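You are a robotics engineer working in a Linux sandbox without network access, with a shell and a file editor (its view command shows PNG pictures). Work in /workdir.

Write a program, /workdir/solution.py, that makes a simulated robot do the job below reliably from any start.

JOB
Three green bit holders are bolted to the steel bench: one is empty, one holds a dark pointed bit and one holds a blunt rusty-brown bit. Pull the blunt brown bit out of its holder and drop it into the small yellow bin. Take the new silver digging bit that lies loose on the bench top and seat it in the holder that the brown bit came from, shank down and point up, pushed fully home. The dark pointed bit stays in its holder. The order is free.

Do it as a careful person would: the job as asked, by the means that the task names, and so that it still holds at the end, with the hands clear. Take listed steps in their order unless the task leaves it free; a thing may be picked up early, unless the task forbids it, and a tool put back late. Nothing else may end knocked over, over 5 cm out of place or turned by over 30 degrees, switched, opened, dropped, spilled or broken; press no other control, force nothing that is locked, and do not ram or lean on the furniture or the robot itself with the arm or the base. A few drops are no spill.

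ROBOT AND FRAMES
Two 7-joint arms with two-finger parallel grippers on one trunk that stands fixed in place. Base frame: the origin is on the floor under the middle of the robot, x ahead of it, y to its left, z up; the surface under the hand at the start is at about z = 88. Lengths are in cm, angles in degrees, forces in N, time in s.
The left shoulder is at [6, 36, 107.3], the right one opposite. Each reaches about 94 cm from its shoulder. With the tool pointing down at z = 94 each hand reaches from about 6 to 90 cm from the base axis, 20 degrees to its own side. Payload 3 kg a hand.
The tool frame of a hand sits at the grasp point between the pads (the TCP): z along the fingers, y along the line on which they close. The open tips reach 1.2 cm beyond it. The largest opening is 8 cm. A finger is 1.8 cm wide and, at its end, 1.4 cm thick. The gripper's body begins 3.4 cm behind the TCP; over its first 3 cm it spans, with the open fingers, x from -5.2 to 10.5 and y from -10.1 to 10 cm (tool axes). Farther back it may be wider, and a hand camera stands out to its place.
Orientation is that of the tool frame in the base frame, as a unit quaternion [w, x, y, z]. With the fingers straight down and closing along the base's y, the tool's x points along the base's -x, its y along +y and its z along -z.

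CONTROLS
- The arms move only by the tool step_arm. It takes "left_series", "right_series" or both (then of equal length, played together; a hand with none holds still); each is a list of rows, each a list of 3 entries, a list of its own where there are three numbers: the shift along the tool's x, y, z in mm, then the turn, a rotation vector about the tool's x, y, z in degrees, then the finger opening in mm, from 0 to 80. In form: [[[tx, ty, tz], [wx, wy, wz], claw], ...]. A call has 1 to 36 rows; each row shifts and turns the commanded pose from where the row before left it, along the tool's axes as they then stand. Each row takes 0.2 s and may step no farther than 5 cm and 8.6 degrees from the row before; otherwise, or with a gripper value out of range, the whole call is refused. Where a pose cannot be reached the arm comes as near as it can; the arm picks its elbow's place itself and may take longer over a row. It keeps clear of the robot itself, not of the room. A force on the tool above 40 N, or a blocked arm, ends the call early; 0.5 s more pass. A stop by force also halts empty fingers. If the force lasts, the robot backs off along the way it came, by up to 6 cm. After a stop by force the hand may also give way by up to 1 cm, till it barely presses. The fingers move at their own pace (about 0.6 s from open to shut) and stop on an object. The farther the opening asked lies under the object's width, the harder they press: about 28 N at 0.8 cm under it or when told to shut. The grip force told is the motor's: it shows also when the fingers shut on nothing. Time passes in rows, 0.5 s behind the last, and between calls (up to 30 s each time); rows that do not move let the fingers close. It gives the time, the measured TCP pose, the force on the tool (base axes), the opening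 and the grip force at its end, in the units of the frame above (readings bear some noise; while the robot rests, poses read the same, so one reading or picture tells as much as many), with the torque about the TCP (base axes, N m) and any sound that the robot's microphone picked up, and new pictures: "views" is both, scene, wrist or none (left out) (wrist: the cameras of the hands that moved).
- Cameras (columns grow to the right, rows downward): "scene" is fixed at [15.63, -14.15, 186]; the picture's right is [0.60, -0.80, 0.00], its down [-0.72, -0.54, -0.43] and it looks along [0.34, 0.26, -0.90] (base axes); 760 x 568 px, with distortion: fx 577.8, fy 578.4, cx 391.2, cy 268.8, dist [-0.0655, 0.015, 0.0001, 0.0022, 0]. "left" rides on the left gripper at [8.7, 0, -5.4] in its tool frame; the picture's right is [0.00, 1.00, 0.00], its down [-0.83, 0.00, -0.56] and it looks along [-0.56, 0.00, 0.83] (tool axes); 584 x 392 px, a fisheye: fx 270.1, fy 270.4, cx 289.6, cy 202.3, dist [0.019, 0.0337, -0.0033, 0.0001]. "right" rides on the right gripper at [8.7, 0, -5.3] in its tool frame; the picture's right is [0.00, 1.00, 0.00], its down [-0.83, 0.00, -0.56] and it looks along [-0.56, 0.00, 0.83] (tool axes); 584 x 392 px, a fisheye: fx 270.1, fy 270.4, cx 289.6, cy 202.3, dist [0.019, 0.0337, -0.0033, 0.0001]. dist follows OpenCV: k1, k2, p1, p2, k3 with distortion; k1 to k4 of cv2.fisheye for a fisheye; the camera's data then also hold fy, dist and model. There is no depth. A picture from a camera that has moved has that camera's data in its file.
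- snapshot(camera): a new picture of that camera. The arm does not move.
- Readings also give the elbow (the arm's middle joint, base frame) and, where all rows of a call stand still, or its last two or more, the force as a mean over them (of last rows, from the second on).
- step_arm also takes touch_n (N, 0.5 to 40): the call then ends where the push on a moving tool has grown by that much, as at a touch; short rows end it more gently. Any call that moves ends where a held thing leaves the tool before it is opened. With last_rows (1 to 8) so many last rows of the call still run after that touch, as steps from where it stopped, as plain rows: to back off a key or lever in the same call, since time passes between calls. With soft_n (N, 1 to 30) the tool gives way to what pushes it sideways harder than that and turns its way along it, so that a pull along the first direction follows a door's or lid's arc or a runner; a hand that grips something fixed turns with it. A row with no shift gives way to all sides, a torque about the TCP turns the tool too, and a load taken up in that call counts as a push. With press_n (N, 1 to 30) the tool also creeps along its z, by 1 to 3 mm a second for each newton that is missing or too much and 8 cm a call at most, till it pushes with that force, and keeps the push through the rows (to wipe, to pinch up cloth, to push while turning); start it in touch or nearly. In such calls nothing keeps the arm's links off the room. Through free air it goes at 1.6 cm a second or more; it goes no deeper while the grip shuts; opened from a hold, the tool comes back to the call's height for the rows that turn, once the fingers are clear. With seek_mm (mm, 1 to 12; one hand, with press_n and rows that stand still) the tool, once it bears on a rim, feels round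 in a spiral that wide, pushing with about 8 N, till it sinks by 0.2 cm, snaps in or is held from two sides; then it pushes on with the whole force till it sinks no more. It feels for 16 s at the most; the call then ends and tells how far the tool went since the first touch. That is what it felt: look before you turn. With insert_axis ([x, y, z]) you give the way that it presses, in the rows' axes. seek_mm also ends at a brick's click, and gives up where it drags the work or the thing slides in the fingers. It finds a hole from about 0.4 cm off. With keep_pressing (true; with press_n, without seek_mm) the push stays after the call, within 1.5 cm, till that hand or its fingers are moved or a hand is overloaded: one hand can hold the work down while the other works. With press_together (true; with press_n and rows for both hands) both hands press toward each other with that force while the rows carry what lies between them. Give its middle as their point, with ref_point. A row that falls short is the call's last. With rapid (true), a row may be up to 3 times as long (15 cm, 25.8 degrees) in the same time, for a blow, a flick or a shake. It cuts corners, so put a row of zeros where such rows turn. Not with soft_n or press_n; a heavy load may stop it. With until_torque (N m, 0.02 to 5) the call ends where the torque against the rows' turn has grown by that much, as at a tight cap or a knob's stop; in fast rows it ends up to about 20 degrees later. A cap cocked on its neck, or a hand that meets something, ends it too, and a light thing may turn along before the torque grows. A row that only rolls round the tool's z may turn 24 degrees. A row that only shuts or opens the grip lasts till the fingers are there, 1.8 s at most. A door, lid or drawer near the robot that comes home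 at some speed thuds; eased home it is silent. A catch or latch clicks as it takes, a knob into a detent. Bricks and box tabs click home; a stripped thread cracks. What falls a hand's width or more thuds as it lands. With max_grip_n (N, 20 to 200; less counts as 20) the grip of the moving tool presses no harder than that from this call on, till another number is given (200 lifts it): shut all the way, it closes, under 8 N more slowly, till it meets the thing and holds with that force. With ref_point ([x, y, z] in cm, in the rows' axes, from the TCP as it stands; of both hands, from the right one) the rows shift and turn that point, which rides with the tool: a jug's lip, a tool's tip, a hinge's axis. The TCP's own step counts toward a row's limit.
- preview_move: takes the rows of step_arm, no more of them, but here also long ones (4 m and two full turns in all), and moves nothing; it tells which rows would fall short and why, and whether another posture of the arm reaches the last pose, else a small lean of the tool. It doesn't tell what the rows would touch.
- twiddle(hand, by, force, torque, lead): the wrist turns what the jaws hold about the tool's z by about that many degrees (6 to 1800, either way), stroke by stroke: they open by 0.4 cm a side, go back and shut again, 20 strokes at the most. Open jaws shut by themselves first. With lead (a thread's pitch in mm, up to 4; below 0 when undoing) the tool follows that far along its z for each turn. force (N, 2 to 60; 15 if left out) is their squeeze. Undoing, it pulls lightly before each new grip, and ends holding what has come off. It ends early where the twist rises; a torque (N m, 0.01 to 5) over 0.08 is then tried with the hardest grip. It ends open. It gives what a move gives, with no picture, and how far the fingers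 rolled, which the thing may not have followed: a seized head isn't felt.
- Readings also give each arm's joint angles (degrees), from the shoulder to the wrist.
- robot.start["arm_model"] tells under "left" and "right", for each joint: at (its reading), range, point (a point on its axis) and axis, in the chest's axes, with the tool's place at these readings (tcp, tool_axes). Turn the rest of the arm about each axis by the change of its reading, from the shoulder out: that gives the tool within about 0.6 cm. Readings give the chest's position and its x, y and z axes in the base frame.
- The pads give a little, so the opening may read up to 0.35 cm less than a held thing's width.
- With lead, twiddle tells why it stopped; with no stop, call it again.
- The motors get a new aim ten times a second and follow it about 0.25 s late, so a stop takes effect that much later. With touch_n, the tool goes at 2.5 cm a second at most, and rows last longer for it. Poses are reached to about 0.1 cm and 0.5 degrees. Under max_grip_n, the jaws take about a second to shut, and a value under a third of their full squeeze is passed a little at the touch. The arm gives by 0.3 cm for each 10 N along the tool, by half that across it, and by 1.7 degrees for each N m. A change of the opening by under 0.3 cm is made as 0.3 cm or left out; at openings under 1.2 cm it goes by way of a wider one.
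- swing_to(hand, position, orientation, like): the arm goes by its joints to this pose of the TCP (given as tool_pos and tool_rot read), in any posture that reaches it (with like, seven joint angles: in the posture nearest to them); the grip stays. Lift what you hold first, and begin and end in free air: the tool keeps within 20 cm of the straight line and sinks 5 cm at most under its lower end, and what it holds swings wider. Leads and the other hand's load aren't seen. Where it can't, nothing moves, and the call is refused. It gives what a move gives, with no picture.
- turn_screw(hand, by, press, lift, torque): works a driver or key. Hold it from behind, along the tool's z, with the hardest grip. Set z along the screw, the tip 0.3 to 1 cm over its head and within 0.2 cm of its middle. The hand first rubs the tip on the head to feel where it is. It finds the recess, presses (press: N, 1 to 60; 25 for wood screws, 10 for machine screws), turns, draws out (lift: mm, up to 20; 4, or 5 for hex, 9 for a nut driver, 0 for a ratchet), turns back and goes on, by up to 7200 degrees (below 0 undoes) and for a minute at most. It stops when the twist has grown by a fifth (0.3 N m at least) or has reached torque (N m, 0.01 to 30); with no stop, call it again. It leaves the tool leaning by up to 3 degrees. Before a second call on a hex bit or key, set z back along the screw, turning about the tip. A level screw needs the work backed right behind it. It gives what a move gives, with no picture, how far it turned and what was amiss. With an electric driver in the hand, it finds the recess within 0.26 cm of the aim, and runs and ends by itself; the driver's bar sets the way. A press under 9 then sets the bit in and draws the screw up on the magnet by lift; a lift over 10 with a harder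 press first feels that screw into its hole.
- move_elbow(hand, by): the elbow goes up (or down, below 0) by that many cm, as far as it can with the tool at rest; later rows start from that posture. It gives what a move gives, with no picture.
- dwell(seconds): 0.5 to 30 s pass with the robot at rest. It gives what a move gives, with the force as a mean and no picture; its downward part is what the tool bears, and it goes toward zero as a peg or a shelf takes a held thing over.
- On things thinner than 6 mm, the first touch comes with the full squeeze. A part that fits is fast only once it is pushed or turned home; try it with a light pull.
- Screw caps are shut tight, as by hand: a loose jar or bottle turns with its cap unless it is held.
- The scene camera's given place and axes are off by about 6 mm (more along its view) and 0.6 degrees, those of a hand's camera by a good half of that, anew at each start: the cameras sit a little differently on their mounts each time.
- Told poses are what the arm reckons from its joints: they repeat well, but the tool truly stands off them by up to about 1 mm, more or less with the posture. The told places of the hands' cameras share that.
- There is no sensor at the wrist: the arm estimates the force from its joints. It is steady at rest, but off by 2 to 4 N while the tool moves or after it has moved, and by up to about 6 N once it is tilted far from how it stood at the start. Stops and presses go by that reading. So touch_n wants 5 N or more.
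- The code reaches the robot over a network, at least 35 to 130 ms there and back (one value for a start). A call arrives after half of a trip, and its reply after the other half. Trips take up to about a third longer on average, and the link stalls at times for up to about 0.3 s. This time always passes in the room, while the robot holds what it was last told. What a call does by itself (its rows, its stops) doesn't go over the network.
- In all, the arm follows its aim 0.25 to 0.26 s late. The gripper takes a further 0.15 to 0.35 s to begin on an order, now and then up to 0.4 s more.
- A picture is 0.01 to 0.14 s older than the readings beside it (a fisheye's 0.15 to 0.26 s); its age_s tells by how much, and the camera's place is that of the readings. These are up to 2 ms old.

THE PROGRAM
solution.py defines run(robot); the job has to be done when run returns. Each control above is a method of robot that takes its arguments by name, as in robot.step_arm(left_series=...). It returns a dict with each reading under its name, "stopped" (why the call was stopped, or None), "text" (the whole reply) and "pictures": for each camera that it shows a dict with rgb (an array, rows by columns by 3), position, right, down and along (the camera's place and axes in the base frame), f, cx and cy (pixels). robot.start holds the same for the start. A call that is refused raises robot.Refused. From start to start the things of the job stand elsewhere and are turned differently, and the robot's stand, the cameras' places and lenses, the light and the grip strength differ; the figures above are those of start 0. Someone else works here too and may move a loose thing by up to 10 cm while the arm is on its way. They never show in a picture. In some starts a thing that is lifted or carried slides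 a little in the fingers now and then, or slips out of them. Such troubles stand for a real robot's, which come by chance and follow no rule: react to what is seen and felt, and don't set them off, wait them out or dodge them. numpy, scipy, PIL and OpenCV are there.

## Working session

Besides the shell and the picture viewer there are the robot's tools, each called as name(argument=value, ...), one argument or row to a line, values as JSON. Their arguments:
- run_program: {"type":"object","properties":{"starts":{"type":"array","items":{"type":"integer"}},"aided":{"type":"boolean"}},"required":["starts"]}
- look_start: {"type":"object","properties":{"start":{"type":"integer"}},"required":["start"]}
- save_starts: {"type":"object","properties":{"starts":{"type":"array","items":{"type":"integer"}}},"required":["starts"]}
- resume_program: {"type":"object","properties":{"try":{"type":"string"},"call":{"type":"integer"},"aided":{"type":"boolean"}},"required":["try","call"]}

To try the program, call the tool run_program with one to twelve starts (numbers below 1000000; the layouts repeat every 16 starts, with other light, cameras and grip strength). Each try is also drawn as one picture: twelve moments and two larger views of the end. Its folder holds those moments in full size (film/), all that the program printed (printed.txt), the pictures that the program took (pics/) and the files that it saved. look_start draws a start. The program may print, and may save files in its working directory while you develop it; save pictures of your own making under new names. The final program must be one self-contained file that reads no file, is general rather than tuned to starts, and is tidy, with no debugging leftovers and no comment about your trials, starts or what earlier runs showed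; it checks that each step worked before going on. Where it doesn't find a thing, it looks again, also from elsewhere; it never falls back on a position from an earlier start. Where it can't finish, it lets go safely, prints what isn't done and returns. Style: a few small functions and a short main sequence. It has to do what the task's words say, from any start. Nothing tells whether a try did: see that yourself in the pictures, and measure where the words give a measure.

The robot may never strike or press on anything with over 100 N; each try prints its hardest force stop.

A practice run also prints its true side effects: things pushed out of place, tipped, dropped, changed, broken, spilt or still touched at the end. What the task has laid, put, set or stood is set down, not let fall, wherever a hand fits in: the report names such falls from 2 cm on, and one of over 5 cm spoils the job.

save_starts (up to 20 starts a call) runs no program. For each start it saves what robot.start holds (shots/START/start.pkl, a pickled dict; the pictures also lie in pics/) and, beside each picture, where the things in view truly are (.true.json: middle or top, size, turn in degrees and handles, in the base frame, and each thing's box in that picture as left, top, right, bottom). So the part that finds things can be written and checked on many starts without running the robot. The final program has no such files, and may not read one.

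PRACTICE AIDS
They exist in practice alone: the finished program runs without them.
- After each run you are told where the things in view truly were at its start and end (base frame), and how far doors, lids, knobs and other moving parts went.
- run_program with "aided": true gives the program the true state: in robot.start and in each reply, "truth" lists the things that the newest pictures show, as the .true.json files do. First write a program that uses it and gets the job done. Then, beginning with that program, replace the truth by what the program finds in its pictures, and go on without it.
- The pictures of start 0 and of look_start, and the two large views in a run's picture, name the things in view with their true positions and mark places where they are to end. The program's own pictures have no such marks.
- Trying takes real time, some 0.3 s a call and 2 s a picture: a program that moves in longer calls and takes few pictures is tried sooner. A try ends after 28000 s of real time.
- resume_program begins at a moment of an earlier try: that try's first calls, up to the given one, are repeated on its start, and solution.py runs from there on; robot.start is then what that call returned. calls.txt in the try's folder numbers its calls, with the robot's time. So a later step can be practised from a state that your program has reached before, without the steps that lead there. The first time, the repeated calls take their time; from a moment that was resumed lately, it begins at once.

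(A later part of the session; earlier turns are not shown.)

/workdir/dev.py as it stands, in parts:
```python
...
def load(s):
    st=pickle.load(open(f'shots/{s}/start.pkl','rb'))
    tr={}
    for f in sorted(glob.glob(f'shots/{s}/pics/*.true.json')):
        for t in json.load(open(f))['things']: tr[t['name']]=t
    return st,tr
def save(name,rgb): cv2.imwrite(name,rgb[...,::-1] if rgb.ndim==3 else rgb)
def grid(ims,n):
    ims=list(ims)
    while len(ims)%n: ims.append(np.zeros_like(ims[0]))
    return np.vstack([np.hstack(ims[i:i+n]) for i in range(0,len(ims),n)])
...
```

View /workdir/v/b.png

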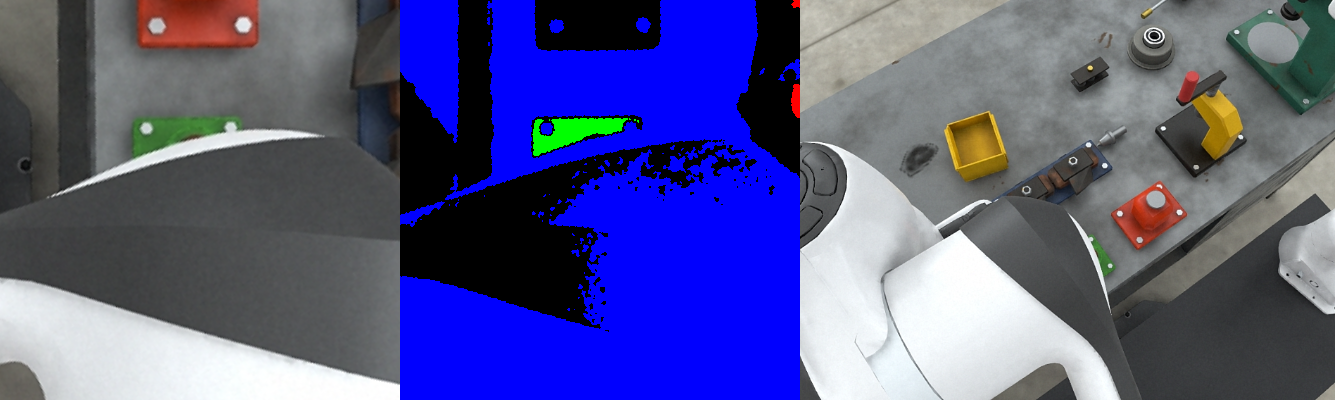

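```bash
cd /workdir && cat main.py
```

```text
"""Drop the blunt brown bit into the yellow bin and seat the new silver bit in its holder.

The left hand does the work. Lengths are in cm and angles in degrees, in the base frame.
"""
from collections import namedtuple
from contextlib import suppress
from itertools import chain, combinations, product

import cv2
import numpy as np
from scipy import ndimage
from scipy.optimize import least_squares
from scipy.spatial.transform import Rotation

X, Y, Z = np.eye(3)
BENCH_Z = 88.0
TRAVEL_Z = BENCH_Z + 17
SURVEY_Z = BENCH_Z + 35
PARK_Z = BENCH_Z + 48
SHOULDER = np.array([6.0, 36.0, 107.3])
HAND_LENGTH = 20.7  # from the wrist joint to the TCP
CAMERA_AT, CAMERA_ALONG = np.array([8.7, 0, -5.4]), np.array([-0.56, 0, 0.83])
ATTEMPTS = 6

# Sizes of the things; heights count from the bench top.
BOLT_HEIGHT, HOLDER_HEIGHT, BIN_HEIGHT = 1.33, 4.7, 7.5
LYING_HEIGHT = 1.6  # of the collar's middle of a lying bit
HOME_HEIGHT = 5.3  # of the collar's middle of the new bit once it is home
HALF_LENGTH = 4.1  # of the new bit, whose collar is in its middle

# Ranges of hue and saturation.
COLOURS = {"green": (90, 128, 0.42, 1), "brown": (13, 27, 0.36, 0.66),
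           "yellow": (35, 50, 0.66, 1), "grey": (0, 360, 0, 0.2)}

# A profile lists (length, radius) from the shank's end to the tip, with the collar at 0.
Kind = namedtuple("Kind", "name colour profile grip_at")
OLD = Kind("brown bit", "brown", np.array([
    (-4.05, 0), (-4.05, 0.97), (-0.3, 0.97), (-0.3, 1.75), (0.28, 1.75), (0.95, 1.3),
    (1.95, 0.95), (1.95, 0)]), 1.0)
NEW = Kind("silver bit", "grey", np.array([
    (-4.05, 0), (-4.05, 0.95), (-0.15, 0.95), (-0.15, 1.76), (0.32, 1.76), (0.72, 1.19),
    (2.9, 0.79), (2.9, 0.45), (4.05, 0)]), 0.0)

Bit = namedtuple("Bit", "centre axis score")  # the collar's middle and the way to the tip
Site = namedtuple("Site", "mouth heading overview")  # heading: across the holders' row


class Setback(Exception):
    """A step did not work out."""


# ---------------------------------------------------------------- geometry

def unit(v):
    return v / np.linalg.norm(v, axis=-1, keepdims=True)


def turn(axis, degrees):
    return Rotation.from_rotvec(axis * degrees, degrees=True).as_matrix()


def azimuth(v):
    return np.degrees(np.arctan2(v[1], v[0]))


def at_height(point, z):
    return np.array([point[0], point[1], z])


def apart(a, b):
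    return np.hypot(a[0] - b[0], a[1] - b[1])


def tool(heading, lean=0):
    """Fingers down, camera on the side of `heading`; `lean` swings the fingers that way."""
    return turn(Z, heading) @ turn(X, 180) @ turn(Y, lean)


def twist(position, heading):
    """How far a heading turns the left wrist from the middle of its range."""
    return (heading - azimuth(position - SHOULDER) - 130 + 180) % 360 - 180


def outward(place):
    return azimuth(place - SHOULDER)


def within_reach(places, site):
    x, y = places[..., 0], places[..., 1]
    return (apart((x, y), SHOULDER) < 82) & (x > site.mouth[0] - 6) & (y < SHOULDER[1])


def way_up(point, top):
    """Waypoints from a point up to a height; high up, the arm does not reach as far out."""
    way = [at_height(point, TRAVEL_Z)] if point[2] < TRAVEL_Z - 2 else []
    if top > max(point[2], TRAVEL_Z) + 8:
        near = SHOULDER + (point - SHOULDER) * min(1, 64 / apart(point, SHOULDER))
        way.append(at_height(near, top))
    return way


# ---------------------------------------------------------------- cameras

def project(pic, points):
    d, k = points - pic["position"], pic["dist"]
    x, y, z = d @ pic["right"], d @ pic["down"], d @ pic["along"]
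    if pic["model"] == "fisheye":
        r = np.hypot(x, y) + 1e-9
        angle = np.arctan2(r, z)
        gain = angle * np.polyval([*k[::-1], 1], angle ** 2) / r
        u, v = x * gain, y * gain
    else:
        x, y = x / z, y / z
        r2 = x * x + y * y
        gain = np.polyval([k[4], k[1], k[0], 1], r2) + 2 * (k[2] * y + k[3] * x)
        u, v = x * gain + k[3] * r2, y * gain + k[2] * r2
    return np.stack([pic["f"] * u + pic["cx"], pic["fy"] * v + pic["cy"]], -1)


def sample(image, pixels):
    return cv2.remap(np.float32(image), np.float32(pixels), None, cv2.INTER_LINEAR)


def blur(image, sigma):
    return cv2.GaussianBlur(image, (0, 0), sigma)


def view(pic, points):
    return sample(pic["rgb"], project(pic, points))


def level_grid(z, middle=(65, 5), half=45, pitch=0.2):
    """Points of a level square; by default it covers the left hand's reach."""
    span = np.arange(-half, half, pitch)
    x, y = np.meshgrid(middle[0] + span, middle[1] + span)
    return np.dstack([x, y, np.full_like(x, z)])


def remounted(pic, mount):
    """The picture with its camera shifted and turned along the camera's own axes."""
    axes = np.array([pic["right"], pic["down"], pic["along"]])
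    right, down, along = Rotation.from_rotvec(mount[3:]).as_matrix().T @ axes
    return dict(pic, position=pic["position"] + mount[:3] @ axes,
                right=right, down=down, along=along)


def coloured(pic, colour, points):
    """Which of the points show this colour, once the picture's colour cast is taken out."""
    rgb = blur(np.float32(pic["rgb"]), 0.7) + 1
    high = rgb.max(2)
    grey = rgb[(high > 50) & (high < 240) & (rgb.min(2) > 0.72 * high)]
    if len(grey):
        rgb /= np.median(grey / grey.mean(1, keepdims=True), axis=0)
    hue, saturation, value = cv2.split(cv2.cvtColor(rgb, cv2.COLOR_RGB2HSV))
    h0, h1, s0, s1 = COLOURS[colour]
    mask = (hue >= h0) & (hue <= h1) & (saturation >= s0) & (saturation <= s1)
    mask &= value > (0.5 if colour == "grey" else 0.15) * np.percentile(value, 65)
    return sample(mask, project(pic, points)) > 0.5


def blobs(mask, least):
    """The connected parts of a mask with at least that many cells, largest first."""
    labels, _ = ndimage.label(mask)
    sizes = np.bincount(labels.ravel())[1:]
    return [labels == i + 1 for i in np.argsort(-sizes) if sizes[i] >= least]


def hull(mask):
    corners = cv2.convexHull(cv2.findNonZero(np.uint8(mask)))
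    return cv2.fillConvexPoly(np.zeros(mask.shape, np.uint8), corners, 1) > 0


def edge_field(rgb):
    """Edge directions as doubled-angle vectors, about as long for faint edges as for hard."""
    image = blur(np.log(np.float32(rgb) + 30), 0.9)
    field = ((cv2.Sobel(image, -1, 1, 0) + 1j * cv2.Sobel(image, -1, 0, 1)) ** 2).mean(2) / 64
    field /= -np.sqrt((abs(field) + 1e-5) * (ndimage.maximum_filter(abs(field), 5) + 1.5e-4))
    return np.dstack([field.real, field.imag])


def doubled(directions):
    x, y = np.moveaxis(unit(directions), -1, 0)
    return np.stack([x * x - y * y, 2 * x * y], -1)


# ---------------------------------------------------------------- finding things

def find_holder(pic):
    """The mouth of the green holder that has something brown in it, or None."""
    grid = level_grid(BENCH_Z + HOLDER_HEIGHT + 1)
    green = coloured(pic, "green", grid)
    for blob in blobs(coloured(pic, "brown", grid), 80):
        around = ndimage.binary_dilation(blob, iterations=6) & ~blob
        if green[around].mean() > 0.35:
            return grid[blob].mean(0) - Z
    return None


def find_bin(pic):
    """The middle of the yellow thing with the bin's footprint, or None."""
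    def outlines(grid):  # fingers in front of the bin may split it
        yellow = ndimage.binary_opening(coloured(pic, "yellow", grid), iterations=2)
        yellow &= np.any(blobs(yellow, 150), axis=0)
        groups = blobs(ndimage.binary_dilation(yellow, iterations=12), 2600)
        return [hull(yellow & group) for group in groups]

    floor, rim = level_grid(BENCH_Z + 1), level_grid(BENCH_Z + BIN_HEIGHT - 1)
    for low, high in product(outlines(floor), outlines(rim)):
        if np.sum(low & high) > 2600:
            middle, sides, _ = cv2.minAreaRect(np.float32(floor[low & high][:, :2]))
            if 9 < min(sides) < 13 and 11.5 < max(sides) < 17:
                return at_height(middle, BENCH_Z)
    return None


def find_bolts(pic, mouth):
    """The bolt heads on the green plates round a holder."""
    grid = level_grid(BENCH_Z + BOLT_HEIGHT, mouth, 16, 0.05)
    green, grey = coloured(pic, "green", grid), coloured(pic, "grey", grid)
    return np.array([grid[blob].mean(0)
                     for blob in blobs(ndimage.binary_fill_holes(green) & ~green, 200)
                     if grey[blob].mean() > 0.4 and np.ptp(grid[blob], axis=0).max() < 2])


def calibrate(pics, mouth):
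    """The hand camera's mounting error and the holders' heading, from views of their bolts."""
    bolts, views = np.zeros((0, 3)), []
    for pic in pics:
        seen = find_bolts(pic, mouth)
        if len(seen) < 2:
            continue
        gaps = (bolts[None] - seen[:, None]).reshape(-1, 3)
        gap = max(gaps, default=0, key=lambda g: np.sum(np.linalg.norm(gaps - g, axis=1) < 0.5)
                  - np.linalg.norm(g))
        fresh = (np.linalg.norm(bolts - (seen + gap)[:, None], axis=2) > 0.9).all(1)
        bolts = np.vstack([bolts, seen[fresh] + gap])
        which = np.linalg.norm(bolts - (seen + gap)[:, None], axis=2).argmin(1)
        views.append((pic, which, project(pic, seen)))
    if len(views) < len(pics) - 1:
        raise Setback("the holders' bolts were not seen")

    def misfit(x):
        heads = np.c_[x[6:].reshape(-1, 2), bolts[:, 2]]
        errors = [(project(remounted(pic, x[:6]), heads[which]) - pixels).ravel()
                  for pic, which, pixels in views]
        return np.concatenate(errors + [x[:3] / 0.35, x[3:6] / 0.006])

    x = least_squares(misfit, np.r_[np.zeros(6), bolts[:, :2].ravel()],
                      loss="soft_l1", x_scale="jac").x
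    sides = [azimuth(a - b) for a, b in combinations(x[6:].reshape(-1, 2), 2) if apart(a, b) < 7.2]
    return x[:6], np.median((np.array(sides or [0]) + 45) % 90 - 45)


def outline(profile, eye):
    """Points and directions of a bit's visible edges; x is its axis, the eye is at [x, y, 0]."""
    points, directions = [], []
    for before, (s, r), after in zip(profile, profile[1:], profile[2:]):
        u, v = unit((s, r) - before), unit(after - (s, r))
        if u[0] * v[1] < u[1] * v[0]:  # a crease that runs round the bit
            angle = np.arange(0, 2 * np.pi, 0.15 / r)
            out = np.c_[0 * angle, np.cos(angle), np.sin(angle)]
            facing = np.maximum(*[(out @ eye - r) * w[0] - (eye[0] - s) * w[1] for w in (u, v)])
            points.append(s * X + r * out[facing > 0])
            directions.append(np.cross(X, out[facing > 0]))
        cos = (r + (eye[0] - s) * v[1] / v[0]) / eye[1] if v[0] else 1
        for side in (1, -1) if abs(cos) < 1 else ():  # the two flanks of a cone
            out = cos * Y + side * np.sqrt(1 - cos ** 2) * Z
            along = np.arange(0.07, np.linalg.norm(after - (s, r)), 0.15)[:, None]
            points.append(s * X + r * out + along * (v[0] * X + v[1] * out))
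            directions.append(np.ones_like(along) * (v[0] * X + v[1] * out))
    points, directions = np.vstack(points), np.vstack(directions)
    sight = points[:, None] + unit(eye - points)[:, None] * np.arange(0.1, 6, 0.1)[:, None]
    inside = np.hypot(sight[..., 1], sight[..., 2]) < np.interp(sight[..., 0], *profile.T) - 0.02
    return points[~inside.any(1)], directions[~inside.any(1)]


def edge_match(pic, field, profile, centres, axes):
    """How well a bit's outline lies on the picture's edges, for many poses near the first."""
    sides = unit(np.cross(axes, pic["position"] - centres))
    frames = np.stack([axes, np.cross(sides, axes), sides], 1)
    points, directions = outline(profile, frames[0] @ (pic["position"] - centres[0]))
    pixels = project(pic, centres[:, None] + points @ frames)
    onward = project(pic, centres[:, None] + (points + 0.01 * directions) @ frames) - pixels
    return (sample(field, pixels) * doubled(onward)).sum(2).mean(1)


def fit_bit(pics, profile, centre, axis, shift, lean):
    """The pose near a guess that fits the pictures best; shift and lean say how near."""
    rng, fields = np.random.default_rng(0), [edge_field(pic["rgb"]) for pic in pics]
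    best = np.zeros((1, 6))
    for spread in (1, 0.5, 0.35, 0.25, 0.17, 0.12, 0.08, 0.05, 0.03):
        x = np.vstack([best, rng.choice(best, 400) + spread * rng.normal(size=(400, 6))])
        centres, axes = centre + x[:, :3] * shift, unit(axis + x[:, 3:] * np.radians(lean))
        scores = 0
        for pic, field in zip(pics, fields):
            pixels = np.max(shift) * pic["f"] / np.linalg.norm(pic["position"] - centre)
            field = blur(field, max(0.8, 0.25 * spread * pixels))
            scores += edge_match(pic, field, profile, centres, axes) / len(pics)
        order = np.argsort(0.01 * scores.max() * (x * x).sum(1) - scores)
        best = x[order[:20]]
    return Bit(centres[order[0]], axes[order[0]], scores[order[0]])


def filled(pics, kind, bit, start=-3.5):
    """How much of a bit, from `start` on along its axis, shows its kind's colour."""
    core = bit.centre + np.arange(start, kind.profile[-1, 0] - 1, 0.3)[:, None, None] * bit.axis
    return np.mean([coloured(pic, kind.colour, core + 0.5 * np.array([X, Y, -X, -Y]))
                    for pic in pics])


def fit_standing(pics, kind, site):
    """The bit that stands in the holder, or None."""
    bit = max((fit_bit(pics, kind.profile[2:], site.mouth + up * Z, Z, 0.6, 1.5)
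               for up in (0.6, 1.8, 3)), key=lambda bit: bit.score)
    if bit.score > 0.25 and apart(bit.centre, site.mouth) < 1 and filled(pics, kind, bit, 0) > 0.7:
        return bit
    return None


def gleam(pic, grid):
    """From 0 to 1: narrow grey things that are brighter than the bench round them."""
    grey = np.float32(coloured(pic, "grey", grid))
    light = blur(np.log(view(pic, grid).mean(2) + 10), 0.7)
    disc = cv2.getStructuringElement(cv2.MORPH_ELLIPSE, (15, 15))
    ground = np.maximum(cv2.morphologyEx(light, cv2.MORPH_OPEN, disc),
                        blur(light * grey, 12) / (blur(grey, 12) + 1e-6))
    return grey * np.clip((light - ground) / 0.15, 0, 1)


def lying_guesses(pic, kind, grid):
    """The places on a grid that look like a lying bit, best first."""
    image = gleam(pic, grid) if kind is NEW else np.float32(coloured(pic, kind.colour, grid))
    cells = level_grid(0, (0.1, 0.1), 7.1)
    axes, scores = [turn(Z, angle) @ X for angle in range(0, 360, 10)], []
    for axis in axes:
        radius = np.interp(cells @ axis, *kind.profile.T) * (0.6 if kind is NEW else 1)
        shape = abs(cells @ np.cross(Z, axis)) < radius
        around = ndimage.binary_dilation(shape, iterations=8)
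        scores.append(cv2.filter2D(image, -1, np.float32(shape)) / np.sqrt(
            shape.sum() * (cv2.filter2D(image ** 2, -1, np.float32(around)) + 15)))
    top, best = np.max(scores, 0), np.argmax(scores, 0)
    peaks = np.argwhere((top == ndimage.maximum_filter(top, 25)) & (top > 0.7))
    return sorted((Bit(grid[i, j], axes[best[i, j]], top[i, j]) for i, j in peaks),
< truncated lines 345-372 >
..., robot.start
        self.claw, self.holding, self.mount = 60, False, np.zeros(6)

    @property
    def position(self):
        return np.array(self.reading[self.side + "_tool_pos"])

    @property
    def rotation(self):
        return Rotation.from_quat(np.roll(self.reading[self.side + "_tool_rot"], -1)).as_matrix()

    def play(self, rows, **options):
        """Run rows of (shift, turn); True if they were stopped early."""
        series = [[list(shift), list(spin), self.claw] for shift, spin in np.array(rows).tolist()]
        for first in range(0, len(series), 36):
            options[self.side + "_series"] = series[first:first + 36]
            try:
                self.reading = self.robot.step_arm(**options)
            except self.robot.Refused as refusal:
                raise Setback(f"a move was refused ({refusal})") from refusal
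            if self.holding and self.reading[self.side + "_width"] < 1.2:
                self.holding = False
                raise Setback("the bit is not in the fingers")
            if self.reading["stopped"]:
                return True
        return False

    def move(self, position, rotation=None, speed=16, **options):
        """Go straight to a pose; with touch_n, True if it ended at a touch."""
        start, way = self.rotation, position - self.position
        spin = Rotation.from_matrix(np.eye(3) if rotation is None else start.T @ rotation)
        spin = spin.as_rotvec(degrees=True)
        count = int(max(np.linalg.norm(way) / (0.2 * speed), np.linalg.norm(spin) / 8)) + 1
        stopped = self.play([(10 * way @ start @ turn(spin, i / count) / count, spin / count)
                             for i in range(count)], **options)
        if not options and (stopped or np.linalg.norm(position - self.position) > 2):
            raise Setback(self.reading["stopped"] or "a place is out of reach")
        return stopped

    def travel(self, position, rotation):
        """Go up, across and down to a pose, turning within the wrist's range."""
        top = min(max(position[2], self.position[2]), SURVEY_Z)
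        for point in way_up(self.position, top):
            self.move(point)
        way = way_up(position, top)[::-1] + [position]
        heading = azimuth(self.rotation[:, 1]) + 90
        by = twist(way[0], azimuth(rotation[:, 1]) + 90) - twist(self.position, heading)
        if abs(by) > 120:
            self.move((self.position + way[0]) / 2, tool(heading + by / 2))
        for point in way:
            self.move(point, rotation)

    def hold_still(self, rows=1, **options):
        return self.play(np.zeros((rows, 2, 3)), **options)

    def grasp(self):
        self.claw, self.holding = 0, True
        self.hold_still(2)

    def release(self, opening=55):
        self.claw, self.holding = opening, False
        self.hold_still(2)

    def park(self):
        side = 1 if self.side == "left" else -1
        self.travel(np.array([32, 34 * side, PARK_Z]), tool(180))

    def look(self, camera=None):
        """A picture, taken once the arm has come to rest."""
        self.reading = self.robot.dwell(seconds=0.5)
        pic = self.robot.snapshot(camera=camera or self.side)["pictures"][camera or self.side]
        return pic if camera else remounted(pic, self.mount)

    def look_at(self, point, heading, lean=0, distance=22):
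        rotation = tool(heading, lean)
        self.travel(point - rotation @ (CAMERA_AT + distance * CAMERA_ALONG), rotation)
        return self.look()

    def look_down(self, place):
        """A picture from straight above, with the hand over everything on the bench."""
        return self.look_at(at_height(place, BENCH_Z), outward(place), 34, 44)

    def surveys(self):
        """Pictures of the bench from one viewpoint after another."""
        self.park()
        yield self.look("scene")
        for place in ((42, 15), (45, -5), (68, -2), (68, 22)):
            yield self.look_down(at_height(place, BENCH_Z))

    def search(self, finder, name, *pics):
        for pic in chain(pics, self.surveys()):
            found = finder(pic)
            if found is not None:
                return found
        raise Setback(f"the {name} was not found")


# ---------------------------------------------------------------- the steps

def measure_site(arm, again):
    """Find the brown bit's holder and calibrate the hand camera on its bolts."""
    arm.park()
    arm.mount, overview = np.zeros(6), arm.look("scene")
    mouth = arm.search(find_holder, "holder with the brown bit", overview)
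    pics = [arm.look_at(mouth, *view) for view in
            ((180, 30, 28), (180, 0, 17), (90, 15, 21), (0, 20, 25), (0, 0, 17))]
    arm.mount, heading = calibrate(pics, mouth)
    pics = [remounted(pic, arm.mount) for pic in pics]
    site = Site(arm.search(find_holder, "holder with the brown bit", *pics), heading, overview)
    bit = fit_standing(pics, OLD, site)
    if not bit:
        raise Setback("the brown bit was not seen from close by")
    return site._replace(mouth=at_height(bit.centre, site.mouth[2]))


def look_in_holder(arm, kind, site):
    pics = [arm.look_at(site.mouth + 2 * Z, site.heading + by, 0, 17) for by in (0, 90)]
    return fit_standing(pics, kind, site)


def look_at_loose(arm, kind, guess, from_above):
    """The pose of a loose bit near a guess, or None."""
    pics = [from_above, arm.look_at(guess.centre, 90, 0, 25)]
    arm.move(arm.position + 13 * X * np.sign(48 - guess.centre[0]))
    pics.append(arm.look())
    axes = [guess.axis, Z, -Z] + [turn(Z, angle) @ X for angle in range(0, 360, 30)]
    fits = [fit_bit(pics, kind.profile, guess.centre, axis, 1.0, 14) for axis in axes]
    bit = max(fits, key=lambda fit: fit.score + 0.015 * fit.axis @ guess.axis)
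    bit = fit_bit(pics, kind.profile, bit.centre, bit.axis, 0.4, 6)
    return bit if bit.score > 0.17 and filled(pics, kind, bit) > 0.85 else None


def find_loose(arm, kind, site):
    """Look for a loose bit all over the bench; confirm it from high up, then from close by."""
    level, tried = BENCH_Z + LYING_HEIGHT, [site.mouth]
    for pic in arm.surveys():
        guesses = lying_guesses(pic, kind, level_grid(level))
        fresh = [] if pic["model"] == "fisheye" else changed_places(pic, site.overview, kind)
        guesses += [Bit(place, Z, 0.78) for place in fresh]
        for place, axis, _ in sorted(guesses, key=lambda guess: -guess.score):
            if not within_reach(place, site) or min(apart(place, old) for old in tried) < 3:
                continue
            tried.append(place)
            from_above = arm.look_down(place)
            seen = lying_guesses(from_above, kind, level_grid(level, place, 8))
            seen += [Bit(other, Z, 0) for other in fresh if apart(place, other) < 3]
            bit = seen and look_at_loose(arm, kind, seen[0], from_above)
            if bit:
                return bit
    raise Setback(f"the {kind.name} was not found")


def grip_point(kind, bit):
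    """On the bit's axis, with the palm clear of the bit and the tips clear of the bench."""
    point = bit.centre + kind.grip_at * bit.axis
    top = bit.centre[2] + (kind.profile[:, 0] * bit.axis[2]).max()
    return at_height(point, max(point[2], top - 3.2, BENCH_Z + LYING_HEIGHT))


def grip_rotations(kind, bit, site):
    """Ways to take a loose bit, best first: camera on the side of the tip, square to the axis."""
    dip = -np.degrees(np.arcsin(bit.axis[2]))
    heading = azimuth(bit.axis) if abs(dip) < 70 else site.heading
    ways = [(heading, -dip)] if kind is NEW and 5 < dip < 25 else []
    ways += [(heading + by, 0) for by in (0, 180, 30, 210, -30, 150)]
    return [tool(*way) for way in ways if abs(twist(bit.centre, way[0])) < 152]


def pick_up(arm, kind, site):
    """Lift a loose bit; gives its pose in the tool's frame."""
    arm.release()
    bit = find_loose(arm, kind, site)
    for rotation in grip_rotations(kind, bit, site):
        arm.travel(grip_point(kind, bit) + 11 * Z, rotation)
        pics = [arm.look()]
        if arm.move(grip_point(kind, bit) + 4 * Z, rotation, touch_n=9):
            continue
        pics.append(arm.look())
        if fit_bit(pics[1:], kind.profile, bit.centre, bit.axis, 0.2, 3).score < 0.18:
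            raise Setback(f"the {kind.name} is no longer where it was seen")
        bit = fit_bit(pics, kind.profile, bit.centre, bit.axis, 0.2, 3)
        point = grip_point(kind, bit)
        arm.move(point, rotation, touch_n=9)
        if arm.position[2] < point[2] + 0.6:
            arm.grasp()
            held = Bit((bit.centre - arm.position) @ rotation * [1, 0, 1],
                       unit(bit.axis @ rotation * [1, 0, 1]), bit.score)
            arm.move(arm.position + 4 * Z, speed=8)
            return held
    raise Setback(f"the hand has no room round the {kind.name}")


def set_down(arm, site):
    """Lay the held bit on a bare part of the bench."""
    spot = free_spot(arm.look("scene"), site)
    arm.travel(spot + 10 * Z, tool(outward(spot) + 90))
    arm.move(spot + (LYING_HEIGHT - 0.2) * Z, speed=2, touch_n=6)
    arm.release()


def pull_out(arm, site):
    head = site.mouth + 1.6 * Z
    arm.travel(head + 6 * Z, tool(site.heading))
    if arm.move(head, tool(site.heading), touch_n=10) and arm.position[2] > head[2] + 0.5:
        raise Setback("the fingers did not get round the brown bit")
    arm.grasp()
    arm.move(head + 4.5 * Z, speed=2.5)


def hover_over_bin(arm, place):
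    """Follow the bin till the hand is over it, leaning out if it is far; gives the last view."""
    for _ in range(ATTEMPTS):
        lean = np.interp(apart(place, SHOULDER), (72, 85, 92), (0, 32, 58))
        rotation = tool(outward(place), lean)
        arm.travel(at_height(place - 2 * rotation[:, 2], TRAVEL_Z + 1), rotation)
        pic = arm.look()
        seen = find_bin(pic)
        if seen is not None and apart(seen, place) < 1.5:
            return seen, pic
        place = arm.search(find_bin, "yellow bin") if seen is None else seen
    raise Setback("the hand did not get over the bin")


def lies_in_bin(arm, place):
    place, pic = hover_over_bin(arm, place)
    grid = level_grid(BENCH_Z + 3, place, 10)
    inside = ndimage.binary_erosion(hull(coloured(pic, "yellow", grid)), iterations=2)
    return bool(blobs(coloured(pic, "brown", grid) & inside, 70))


def discard_old_bit(arm, site, again):
    place = arm.search(find_bin, "yellow bin", site.overview)
    if not arm.holding:
        if not again or look_in_holder(arm, OLD, site):
            pull_out(arm, site)
        elif lies_in_bin(arm, place):
            return
        else:
            pick_up(arm, OLD, site)
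    place, _ = hover_over_bin(arm, place)
    lowest_edge = arm.rotation[2] @ [-5.2, 0, -3.4]
    arm.move(at_height(place - 2 * arm.rotation[:, 2], BENCH_Z + BIN_HEIGHT + 2 - lowest_edge),
             touch_n=10)
    arm.release(45)
    if not lies_in_bin(arm, place):
        raise Setback("the brown bit is not seen in the bin")


def aim_at_holder(held, site, gap):
    """The tool's pose that holds the bit upright with its shank `gap` over the holder."""
    heading = site.heading
    while apart(site.mouth - HAND_LENGTH * turn(Z, heading) @ X, SHOULDER) < 28 and heading < 90:
        heading += 1  # the elbow folds no farther
    rotation = tool(heading, np.degrees(np.arctan2(held.axis[0], -held.axis[2])))
    rotation = Rotation.align_vectors([Z], [rotation @ held.axis])[0].as_matrix() @ rotation
    return site.mouth + (HALF_LENGTH + gap) * Z - rotation @ held.centre, rotation


def look_in_hand(arm, held):
    """The new bit's pose in the tool's frame; it may have slid since `held`."""
    pic, rotation = arm.look(), arm.rotation
    centre, axis = arm.position + rotation @ held.centre, rotation @ held.axis
    bit = max((fit_bit([pic], NEW.profile, centre - slid * axis, axis, 0.5, 4)
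               for slid in (0, 0.8, 1.6, 2.4)), key=lambda bit: bit.score)
    if bit.score < 0.25:
        raise Setback("the silver bit is not seen between the fingers")
    return Bit((bit.centre - arm.position) @ rotation, bit.axis @ rotation, bit.score)


def insert(arm, held, site):
    """Start the shank in the holder, far enough for the bit to stand there."""
    def depth():
        return site.mouth[2] + HALF_LENGTH - (arm.position + arm.rotation @ held.centre)[2]

    arm.travel(*aim_at_holder(held, site, 4))
    for _ in range(3):
        for gap in (1.5, 0.6):
            held = look_in_hand(arm, held)
            arm.move(*aim_at_holder(held, site, gap), speed=6)
        arm.move(*aim_at_holder(held, site, -1.9), speed=1.5, touch_n=8)
        if depth() < 1:
            arm.hold_still(3, press_n=8, seek_mm=6, insert_axis=list(-held.axis))
        held = look_in_hand(arm, held)
        if depth() > 1:
            arm.release()
            return
    raise Setback("the shank did not enter the holder")


def stand_new_bit(arm, site, again):
    if arm.holding:
        set_down(arm, site)
    elif again and look_in_holder(arm, NEW, site):
        return
    held = pick_up(arm, NEW, site)
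    if held.axis[0] < -0.15 or held.axis[2] > 0.12:
        raise Setback("the silver bit needs another grip")
    insert(arm, held, site)
    if not look_in_holder(arm, NEW, site):
        raise Setback("the silver bit is not seen in the holder")


def press_home(arm, site, again):
    """Push on the bit's tip with a fingertip, then check its height."""
    tip = at_height(site.mouth, BENCH_Z + HOME_HEIGHT + HALF_LENGTH)
    rotation = tool(site.heading + 90)
    home = tip - rotation @ [0, 0.6, 1.2]
    arm.travel(home + 4 * Z, rotation)
    arm.claw = 0
    arm.hold_still()
    arm.move(home - 1.3 * Z, rotation, speed=0.7, touch_n=31)
    arm.move(home + 4 * Z)
    arm.release()
    bit = look_in_holder(arm, NEW, site)
    if not bit or bit.centre[2] > BENCH_Z + HOME_HEIGHT + 0.25:
        raise Setback("the silver bit is not seen fully home")


def keep_trying(step, *args):
    for attempt in range(ATTEMPTS - 1):
        try:
            return step(*args, again=attempt > 0)
        except Setback as setback:
            print(f"Trying again: {setback}.")
    return step(*args, again=True)


def run(robot):
    arm, other, site = Arm(robot, "left"), Arm(robot, "right"), None
    to_do = {discard_old_bit: "dropping the brown bit into the bin",
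             stand_new_bit: "standing the silver bit in the holder",
             press_home: "pushing the silver bit home"}
    try:
        other.move(at_height(other.position, PARK_Z - 6))
        other.park()
        site = keep_trying(measure_site, arm)
        for step in list(to_do):
            keep_trying(step, arm, site)
            del to_do[step]
        print("Done.")
    except Setback as setback:
        print(f"Stopped: {setback}. Not done: {', '.join(to_do.values())}.")
    with suppress(Setback):
        if arm.holding:
            set_down(arm, site)
        arm.park()
```

```bash
cd /workdir && cat hook.py ed.py dev.py mk.py brief.sh brief2.sh show.py; ls runs | tail -30
```

```text
# ---- development wrapper
import pickle as _pk, time as _tm
_LOG=open('log.txt','w'); _TR={}; _PICS=[]; _ST={}
np.set_printoptions(precision=2,suppress=True,linewidth=250,legacy='1.25')
def _log(*a): print(round(_ST.get('clock',0),1),*a,file=_LOG,flush=True)
def _true(kind):
    t=_TR.get({'n':'new digging bit','o':'blunt digging bit','b':'swarf bin'}[kind]); return t and (t['centre'],t['yaw'],t['tilt'])
class _Proxy:
    def __init__(s,r): s.r=r; s.start=r.start; s.Refused=r.Refused; s.note(r.start)
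    def note(s,x):
        _ST.update(x)
        for t in x.get('truth') or []: _TR[t['name']]=t
        return x
    def dwell(s,**k): return s.note(s.r.dwell(**k))
    def preview_move(s,**k): return s.r.preview_move(**k)
    def snapshot(s,camera):
        x=s.note(s.r.snapshot(camera=camera)); p=dict(x['pictures'][camera],cam=camera,truth=dict(_TR),clock=_ST['clock'],pos=_ST['left_tool_pos'],rot=_ST['left_tool_rot']); _PICS.append(p); _log('  pic',len(_PICS)-1,camera); return x
    def step_arm(s,**k):
        x=s.note(s.r.step_arm(**k)); h='left' if 'left_series' in k else 'right'
        _log('  step',h[0],len(k[h+'_series']),{a:b for a,b in k.items() if 'series' not in a},x[h+'_tool_pos'],'F',x[h+'_wrist_force'],'w',x[h+'_width'],'q',[round(q) for q in x[h+'_joint angles']],(x['stopped'] or '')[:110]); return x
def _short(v):
    if isinstance(v,Bit): return f'Bit({v.centre} {v.axis} {v.score:.2f})'
    if isinstance(v,Site): return f'Site({v.mouth} {v.heading:.1f})'
    if isinstance(v,dict): return 'pic'
    if isinstance(v,(tuple,list)): return '['+', '.join(_short(u) for u in v)+']'
    return str(v)
def _wrap(name,kinds):
    if name not in globals(): return
    f=globals()[name]
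    def g(*a,**k):
        try: v=f(*a,**k)
        except Setback as e: _log(name,'SETBACK',e); raise
        ks=kinds if kinds!='k' else ('n' if any(x is NEW for x in a) else 'o')
        extra=[_true(c) for c in ks] if _TR else []
        if name=='look_in_hand' and _TR: extra=['true in tool',(np.array(_true('n')[0])-a[0].position)@a[0].rotation,_true('n')[1:]]
        _log(name,_short(v),*extra); return v
    globals()[name]=g
for _n,_k in dict(find_holder='',find_bin='b',calibrate='',measure_site='o',fit_standing='k',filled='',lying_guesses='',changed_places='',look_at_loose='k',pick_up='k',look_in_hand='n',lies_in_bin='ob',free_spot='',insert='n',press_home='n',pull_out='',set_down='').items(): _wrap(_n,_k)
_run=run
def run(robot):
    try: _run(_Proxy(robot))
    finally: _pk.dump(_PICS,open('mypics.pkl','wb'))
class Ed:
    def __init__(s,f='main.py'): s.f=f; s.s=open(f).read()
    def rep(s,a,b,n=1):
        assert s.s.count(a)==n or (n==0 and a in s.s),(s.s.count(a),a)
        s.s=s.s.replace(a,b)
    def between(s,a,b,t):
        i=s.s.index(a); j=s.s.index(b,i+1) if b else len(s.s); s.s=s.s[:i]+t+s.s[j:]
    def save(s): open(s.f,'w').write(s.s)
import pickle, json, glob, numpy as np, cv2
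def load(s):
    st=pickle.load(open(f'shots/{s}/start.pkl','rb'))
    tr={}
    for f in sorted(glob.glob(f'shots/{s}/pics/*.true.json')):
        for t in json.load(open(f))['things']: tr[t['name']]=t
    return st,tr
def save(name,rgb): cv2.imwrite(name,rgb[...,::-1] if rgb.ndim==3 else rgb)
def grid(ims,n):
    ims=list(ims)
    while len(ims)%n: ims.append(np.zeros_like(ims[0]))
    return np.vstack([np.hstack(ims[i:i+n]) for i in range(0,len(ims),n)])
def project(pic,P):
    d=np.asarray(P,float)-pic['position']
    x,y,z=d@pic['right'],d@pic['down'],d@pic['along']
    k=pic['dist']
    if pic['model']=='fisheye':
        r=np.hypot(x,y)+1e-9; t=np.arctan2(r,z); t2=t*t
        s=t*(1+t2*(k[0]+t2*(k[1]+t2*(k[2]+t2*k[3]))))/r; u,v=x*s,y*s
    else:
        x,y=x/z,y/z; r2=x*x+y*y; s=1+r2*(k[0]+r2*(k[1]+r2*k[4]))
        u=x*s+2*k[2]*x*y+k[3]*(r2+2*x*x); v=y*s+k[2]*(r2+2*y*y)+2*k[3]*x*y
    return np.stack([pic['f']*u+pic['cx'],pic['fy']*v+pic['cy']],-1)
def plane(pic,c,a,b,ha,hb,res):
    u=np.arange(-ha*res,ha*res+1)/res; v=np.arange(-hb*res,hb*res+1)/res
    P=np.asarray(c,float)+u[None,:,None]*np.asarray(a)+v[:,None,None]*np.asarray(b)
    uv=project(pic,P).astype(np.float32)
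    return cv2.remap(pic['rgb'],uv[...,0],uv[...,1],cv2.INTER_CUBIC)
def ticks(im,res):
    im=im.copy()
    for i in range(0,im.shape[0],res):
        for j in range(0,im.shape[1],res): cv2.circle(im,(j,i),1,(255,0,0),-1)
    cv2.circle(im,(im.shape[1]//2,im.shape[0]//2),3,(255,255,0),-1)
    return im
def pics(D):
    return pickle.load(open(D+'/mypics.pkl','rb'))
RUNS=sorted(glob.glob('runs/00[56]_*'))
def draw(pic,profile,bit,size=300,half=None):
    import main as M
    c,a=bit[0],bit[1]; side=M.unit(np.cross(a,pic['position']-c)); F=np.array([a,np.cross(side,a),side])
    uv=project(pic,c+M.outline(profile,F@(pic['position']-c))[0]@F)
    m=(uv.max(0)+uv.min(0))/2; half=half or np.ptp(uv,axis=0).max()*.65; k=size/2/half
    im=cv2.warpAffine(pic['rgb'],np.array([[k,0,size/2-k*m[0]],[0,k,size/2-k*m[1]]]),(size,size),flags=cv2.INTER_CUBIC)
    im=(255*(im/255)**.7).astype(np.uint8)
    for q in (uv-m)*k+size/2: cv2.circle(im,tuple(int(round(x)) for x in q),1,(255,0,255),-1)
    return im
import dev,glob,pickle,re,sys,os
from main import *
out=pickle.load(open('bench.pkl','rb')) if os.path.exists('bench.pkl') else {}
for D in sorted(glob.glob('runs/0*')):
    if D<'runs/009' or D in out or not os.path.exists(D+'/mypics.pkl'): continue
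    P=dev.pics(D); W=[p for p in P if p['cam']=='left']
    try: m,h=calibrate(W[:5],find_holder(P[0]))
    except Exception as e: print(D,e); continue
    hand=[];ly=[]
    for i,p in enumerate(P):
        if p['cam']!='left': continue
        q=remounted(p,m); R=Rotation.from_quat(np.roll(p['rot'],-1)).as_matrix(); q['R']=R; q['pos']=np.array(p['pos']); q['i']=i
        if R[2,2]>-.55 and p['pos'][0]<50 and p['pos'][2]<104: hand.append(q)
        elif not hand and p['pos'][1]<0 and R[1,0]>.9 and i>9: ly.append(q)
        elif not hand and 121<p['pos'][2]<124: ly.append(q)
    mouth=np.round(find_holder(remounted(W[0],m)))
    out[D]=dict(hand=hand,ly=ly,true=np.array([mouth[0]+21,mouth[1]-20.9,89.6]))
    print(D[5:],len(hand),len(ly),end='; ')
pickle.dump(out,open('bench.pkl','wb'))
#!/bin/bash
# brief.sh PREFIX : condensed logs
for d in runs/$1_*; do echo "== $d"; grep -v "^[0-9.]*   pic" $d/log.txt | grep -v "^[0-9.]*   step.*\] $" | grep -v "changed_places \[\]\|pull_out None" | cut -c1-${2:-170}; done
#!/bin/bash
for d in runs/$1_*; do echo "== $d  widths: $(grep -o ' w [0-9.]*' $d/log.txt | awk '$2<4.3 && $2>0.1 {printf "%.1f\n",$2}' | uniq | tr '\n' ' ') loose: $(grep look_at_loose $d/log.txt | grep -o '\] 0\.[0-9]*)\|None' | tr '\n' ' ') hand: $(grep look_in_hand $d/log.txt | tail -1 | cut -d' ' -f3- | cut -c1-60) end: $(grep fit_standing $d/log.txt | tail -1 | cut -d' ' -f3- | cut -c1-60)"; grep "SETBACK" $d/log.txt | cut -c1-150; done
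import sys
from dev import *
D=sorted(glob.glob('runs/*'))[-1] if len(sys.argv)<2 else sys.argv[1]
P=pickle.load(open(D+'/mypics.pkl','rb'))
save('v/a.png',cv2.resize(grid([p['rgb'] if p['cam']!='scene' else cv2.resize(p['rgb'],(584,392)) for p in P],4),None,fx=.7,fy=.7,interpolation=cv2.INTER_AREA))
005_start3
006_start10
006_start11
006_start4
006_start5
006_start6
006_start7
006_start8
006_start9
007_start0
008_start12
008_start14
008_start15
008_start3
009_start14
009_start15
009_start17
009_start19
010_start100
010_start101
010_start102
010_start103
010_start104
010_start105
010_start106
010_start107
010_start108
010_start109
010_start110
010_start111
```

```bash
cd /workdir && sed -n 340,378p main.py; cat start0/pics/000_scene.json | head -40; ls shots | head -30
```

```text
            shape.sum() * (cv2.filter2D(image ** 2, -1, np.float32(around)) + 15)))
    top, best = np.max(scores, 0), np.argmax(scores, 0)
    peaks = np.argwhere((top == ndimage.maximum_filter(top, 25)) & (top > 0.7))
    return sorted((Bit(grid[i, j], axes[best[i, j]], top[i, j]) for i, j in peaks),
                  key=lambda bit: -bit.score)


def changed_places(pic, earlier, kind):
    """Places where something of a bit's size and colour has turned up since a picture."""
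    grid = level_grid(BENCH_Z + 2.5)
    now, then = np.log(view(pic, grid) + 30), np.log(view(earlier, grid) + 30)
    change = blur(now - then, 1)
    change = abs(change - np.median(change[change.any(2)], axis=0)).max(2)
    colour = coloured(pic, kind.colour, grid)
    return [grid[blob & colour].mean(0)
            for blob in blobs(blur(change, 2) > 0.08, 120)
            if blob.sum() < 1500 and colour[blob].mean() > 0.2]


def free_spot(pic, site):
    """The barest place of the bench top within easy reach."""
    grid = level_grid(BENCH_Z)
    bare = coloured(pic, "grey", grid) & coloured(site.overview, "grey", grid)
    room = ndimage.distance_transform_edt(ndimage.median_filter(bare, 5) & within_reach(grid, site))
    return grid[np.unravel_index(room.argmax(), room.shape)]


# ---------------------------------------------------------------- the arm

class Arm:
    def __init__(self, robot, side):
        self.robot, self.side, self.reading = robot, side, robot.start
        self.claw, self.holding, self.mount = 60, False, np.zeros(6)

    @property
    def position(self):
        return np.array(self.reading[self.side + "_tool_pos"])

    @property
{"position": [15.63, -14.15, 186.0], "right": [0.5967, -0.8025, 0.0], "down": [-0.7246, -0.5388, -0.4298], "along": [0.3449, 0.2565, -0.9029], "f": 577.8, "cx": 391.2, "cy": 268.8, "fy": 578.4, "dist": [-0.0655, 0.015, 0.0001, 0.0022, 0], "model": "radial", "age_s": 0.101}0
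1
10
11
12
13
14
15
2
3
4
5
6
7
8
9
```

View /workdir/start0/pics/000_scene.png

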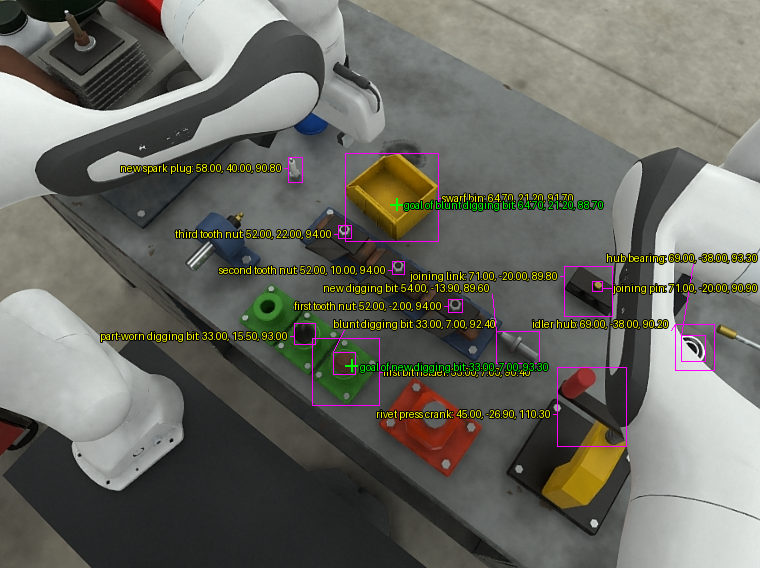

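```bash
cd /workdir && cat > t1.py <<'E'
import dev,pickle
from main import *
B=pickle.load(open('bench.pkl','rb'))
b=B['runs/010_start108']
ims=[p['rgb'] for p in b['ly'][:5]]+[p['rgb'] for p in b['hand']]
dev.save('v/a.png',cv2.resize(dev.grid(ims,3),None,fx=.8,fy=.8,interpolation=cv2.INTER_AREA))
E
python t1.py
```

```text
(no output)
```

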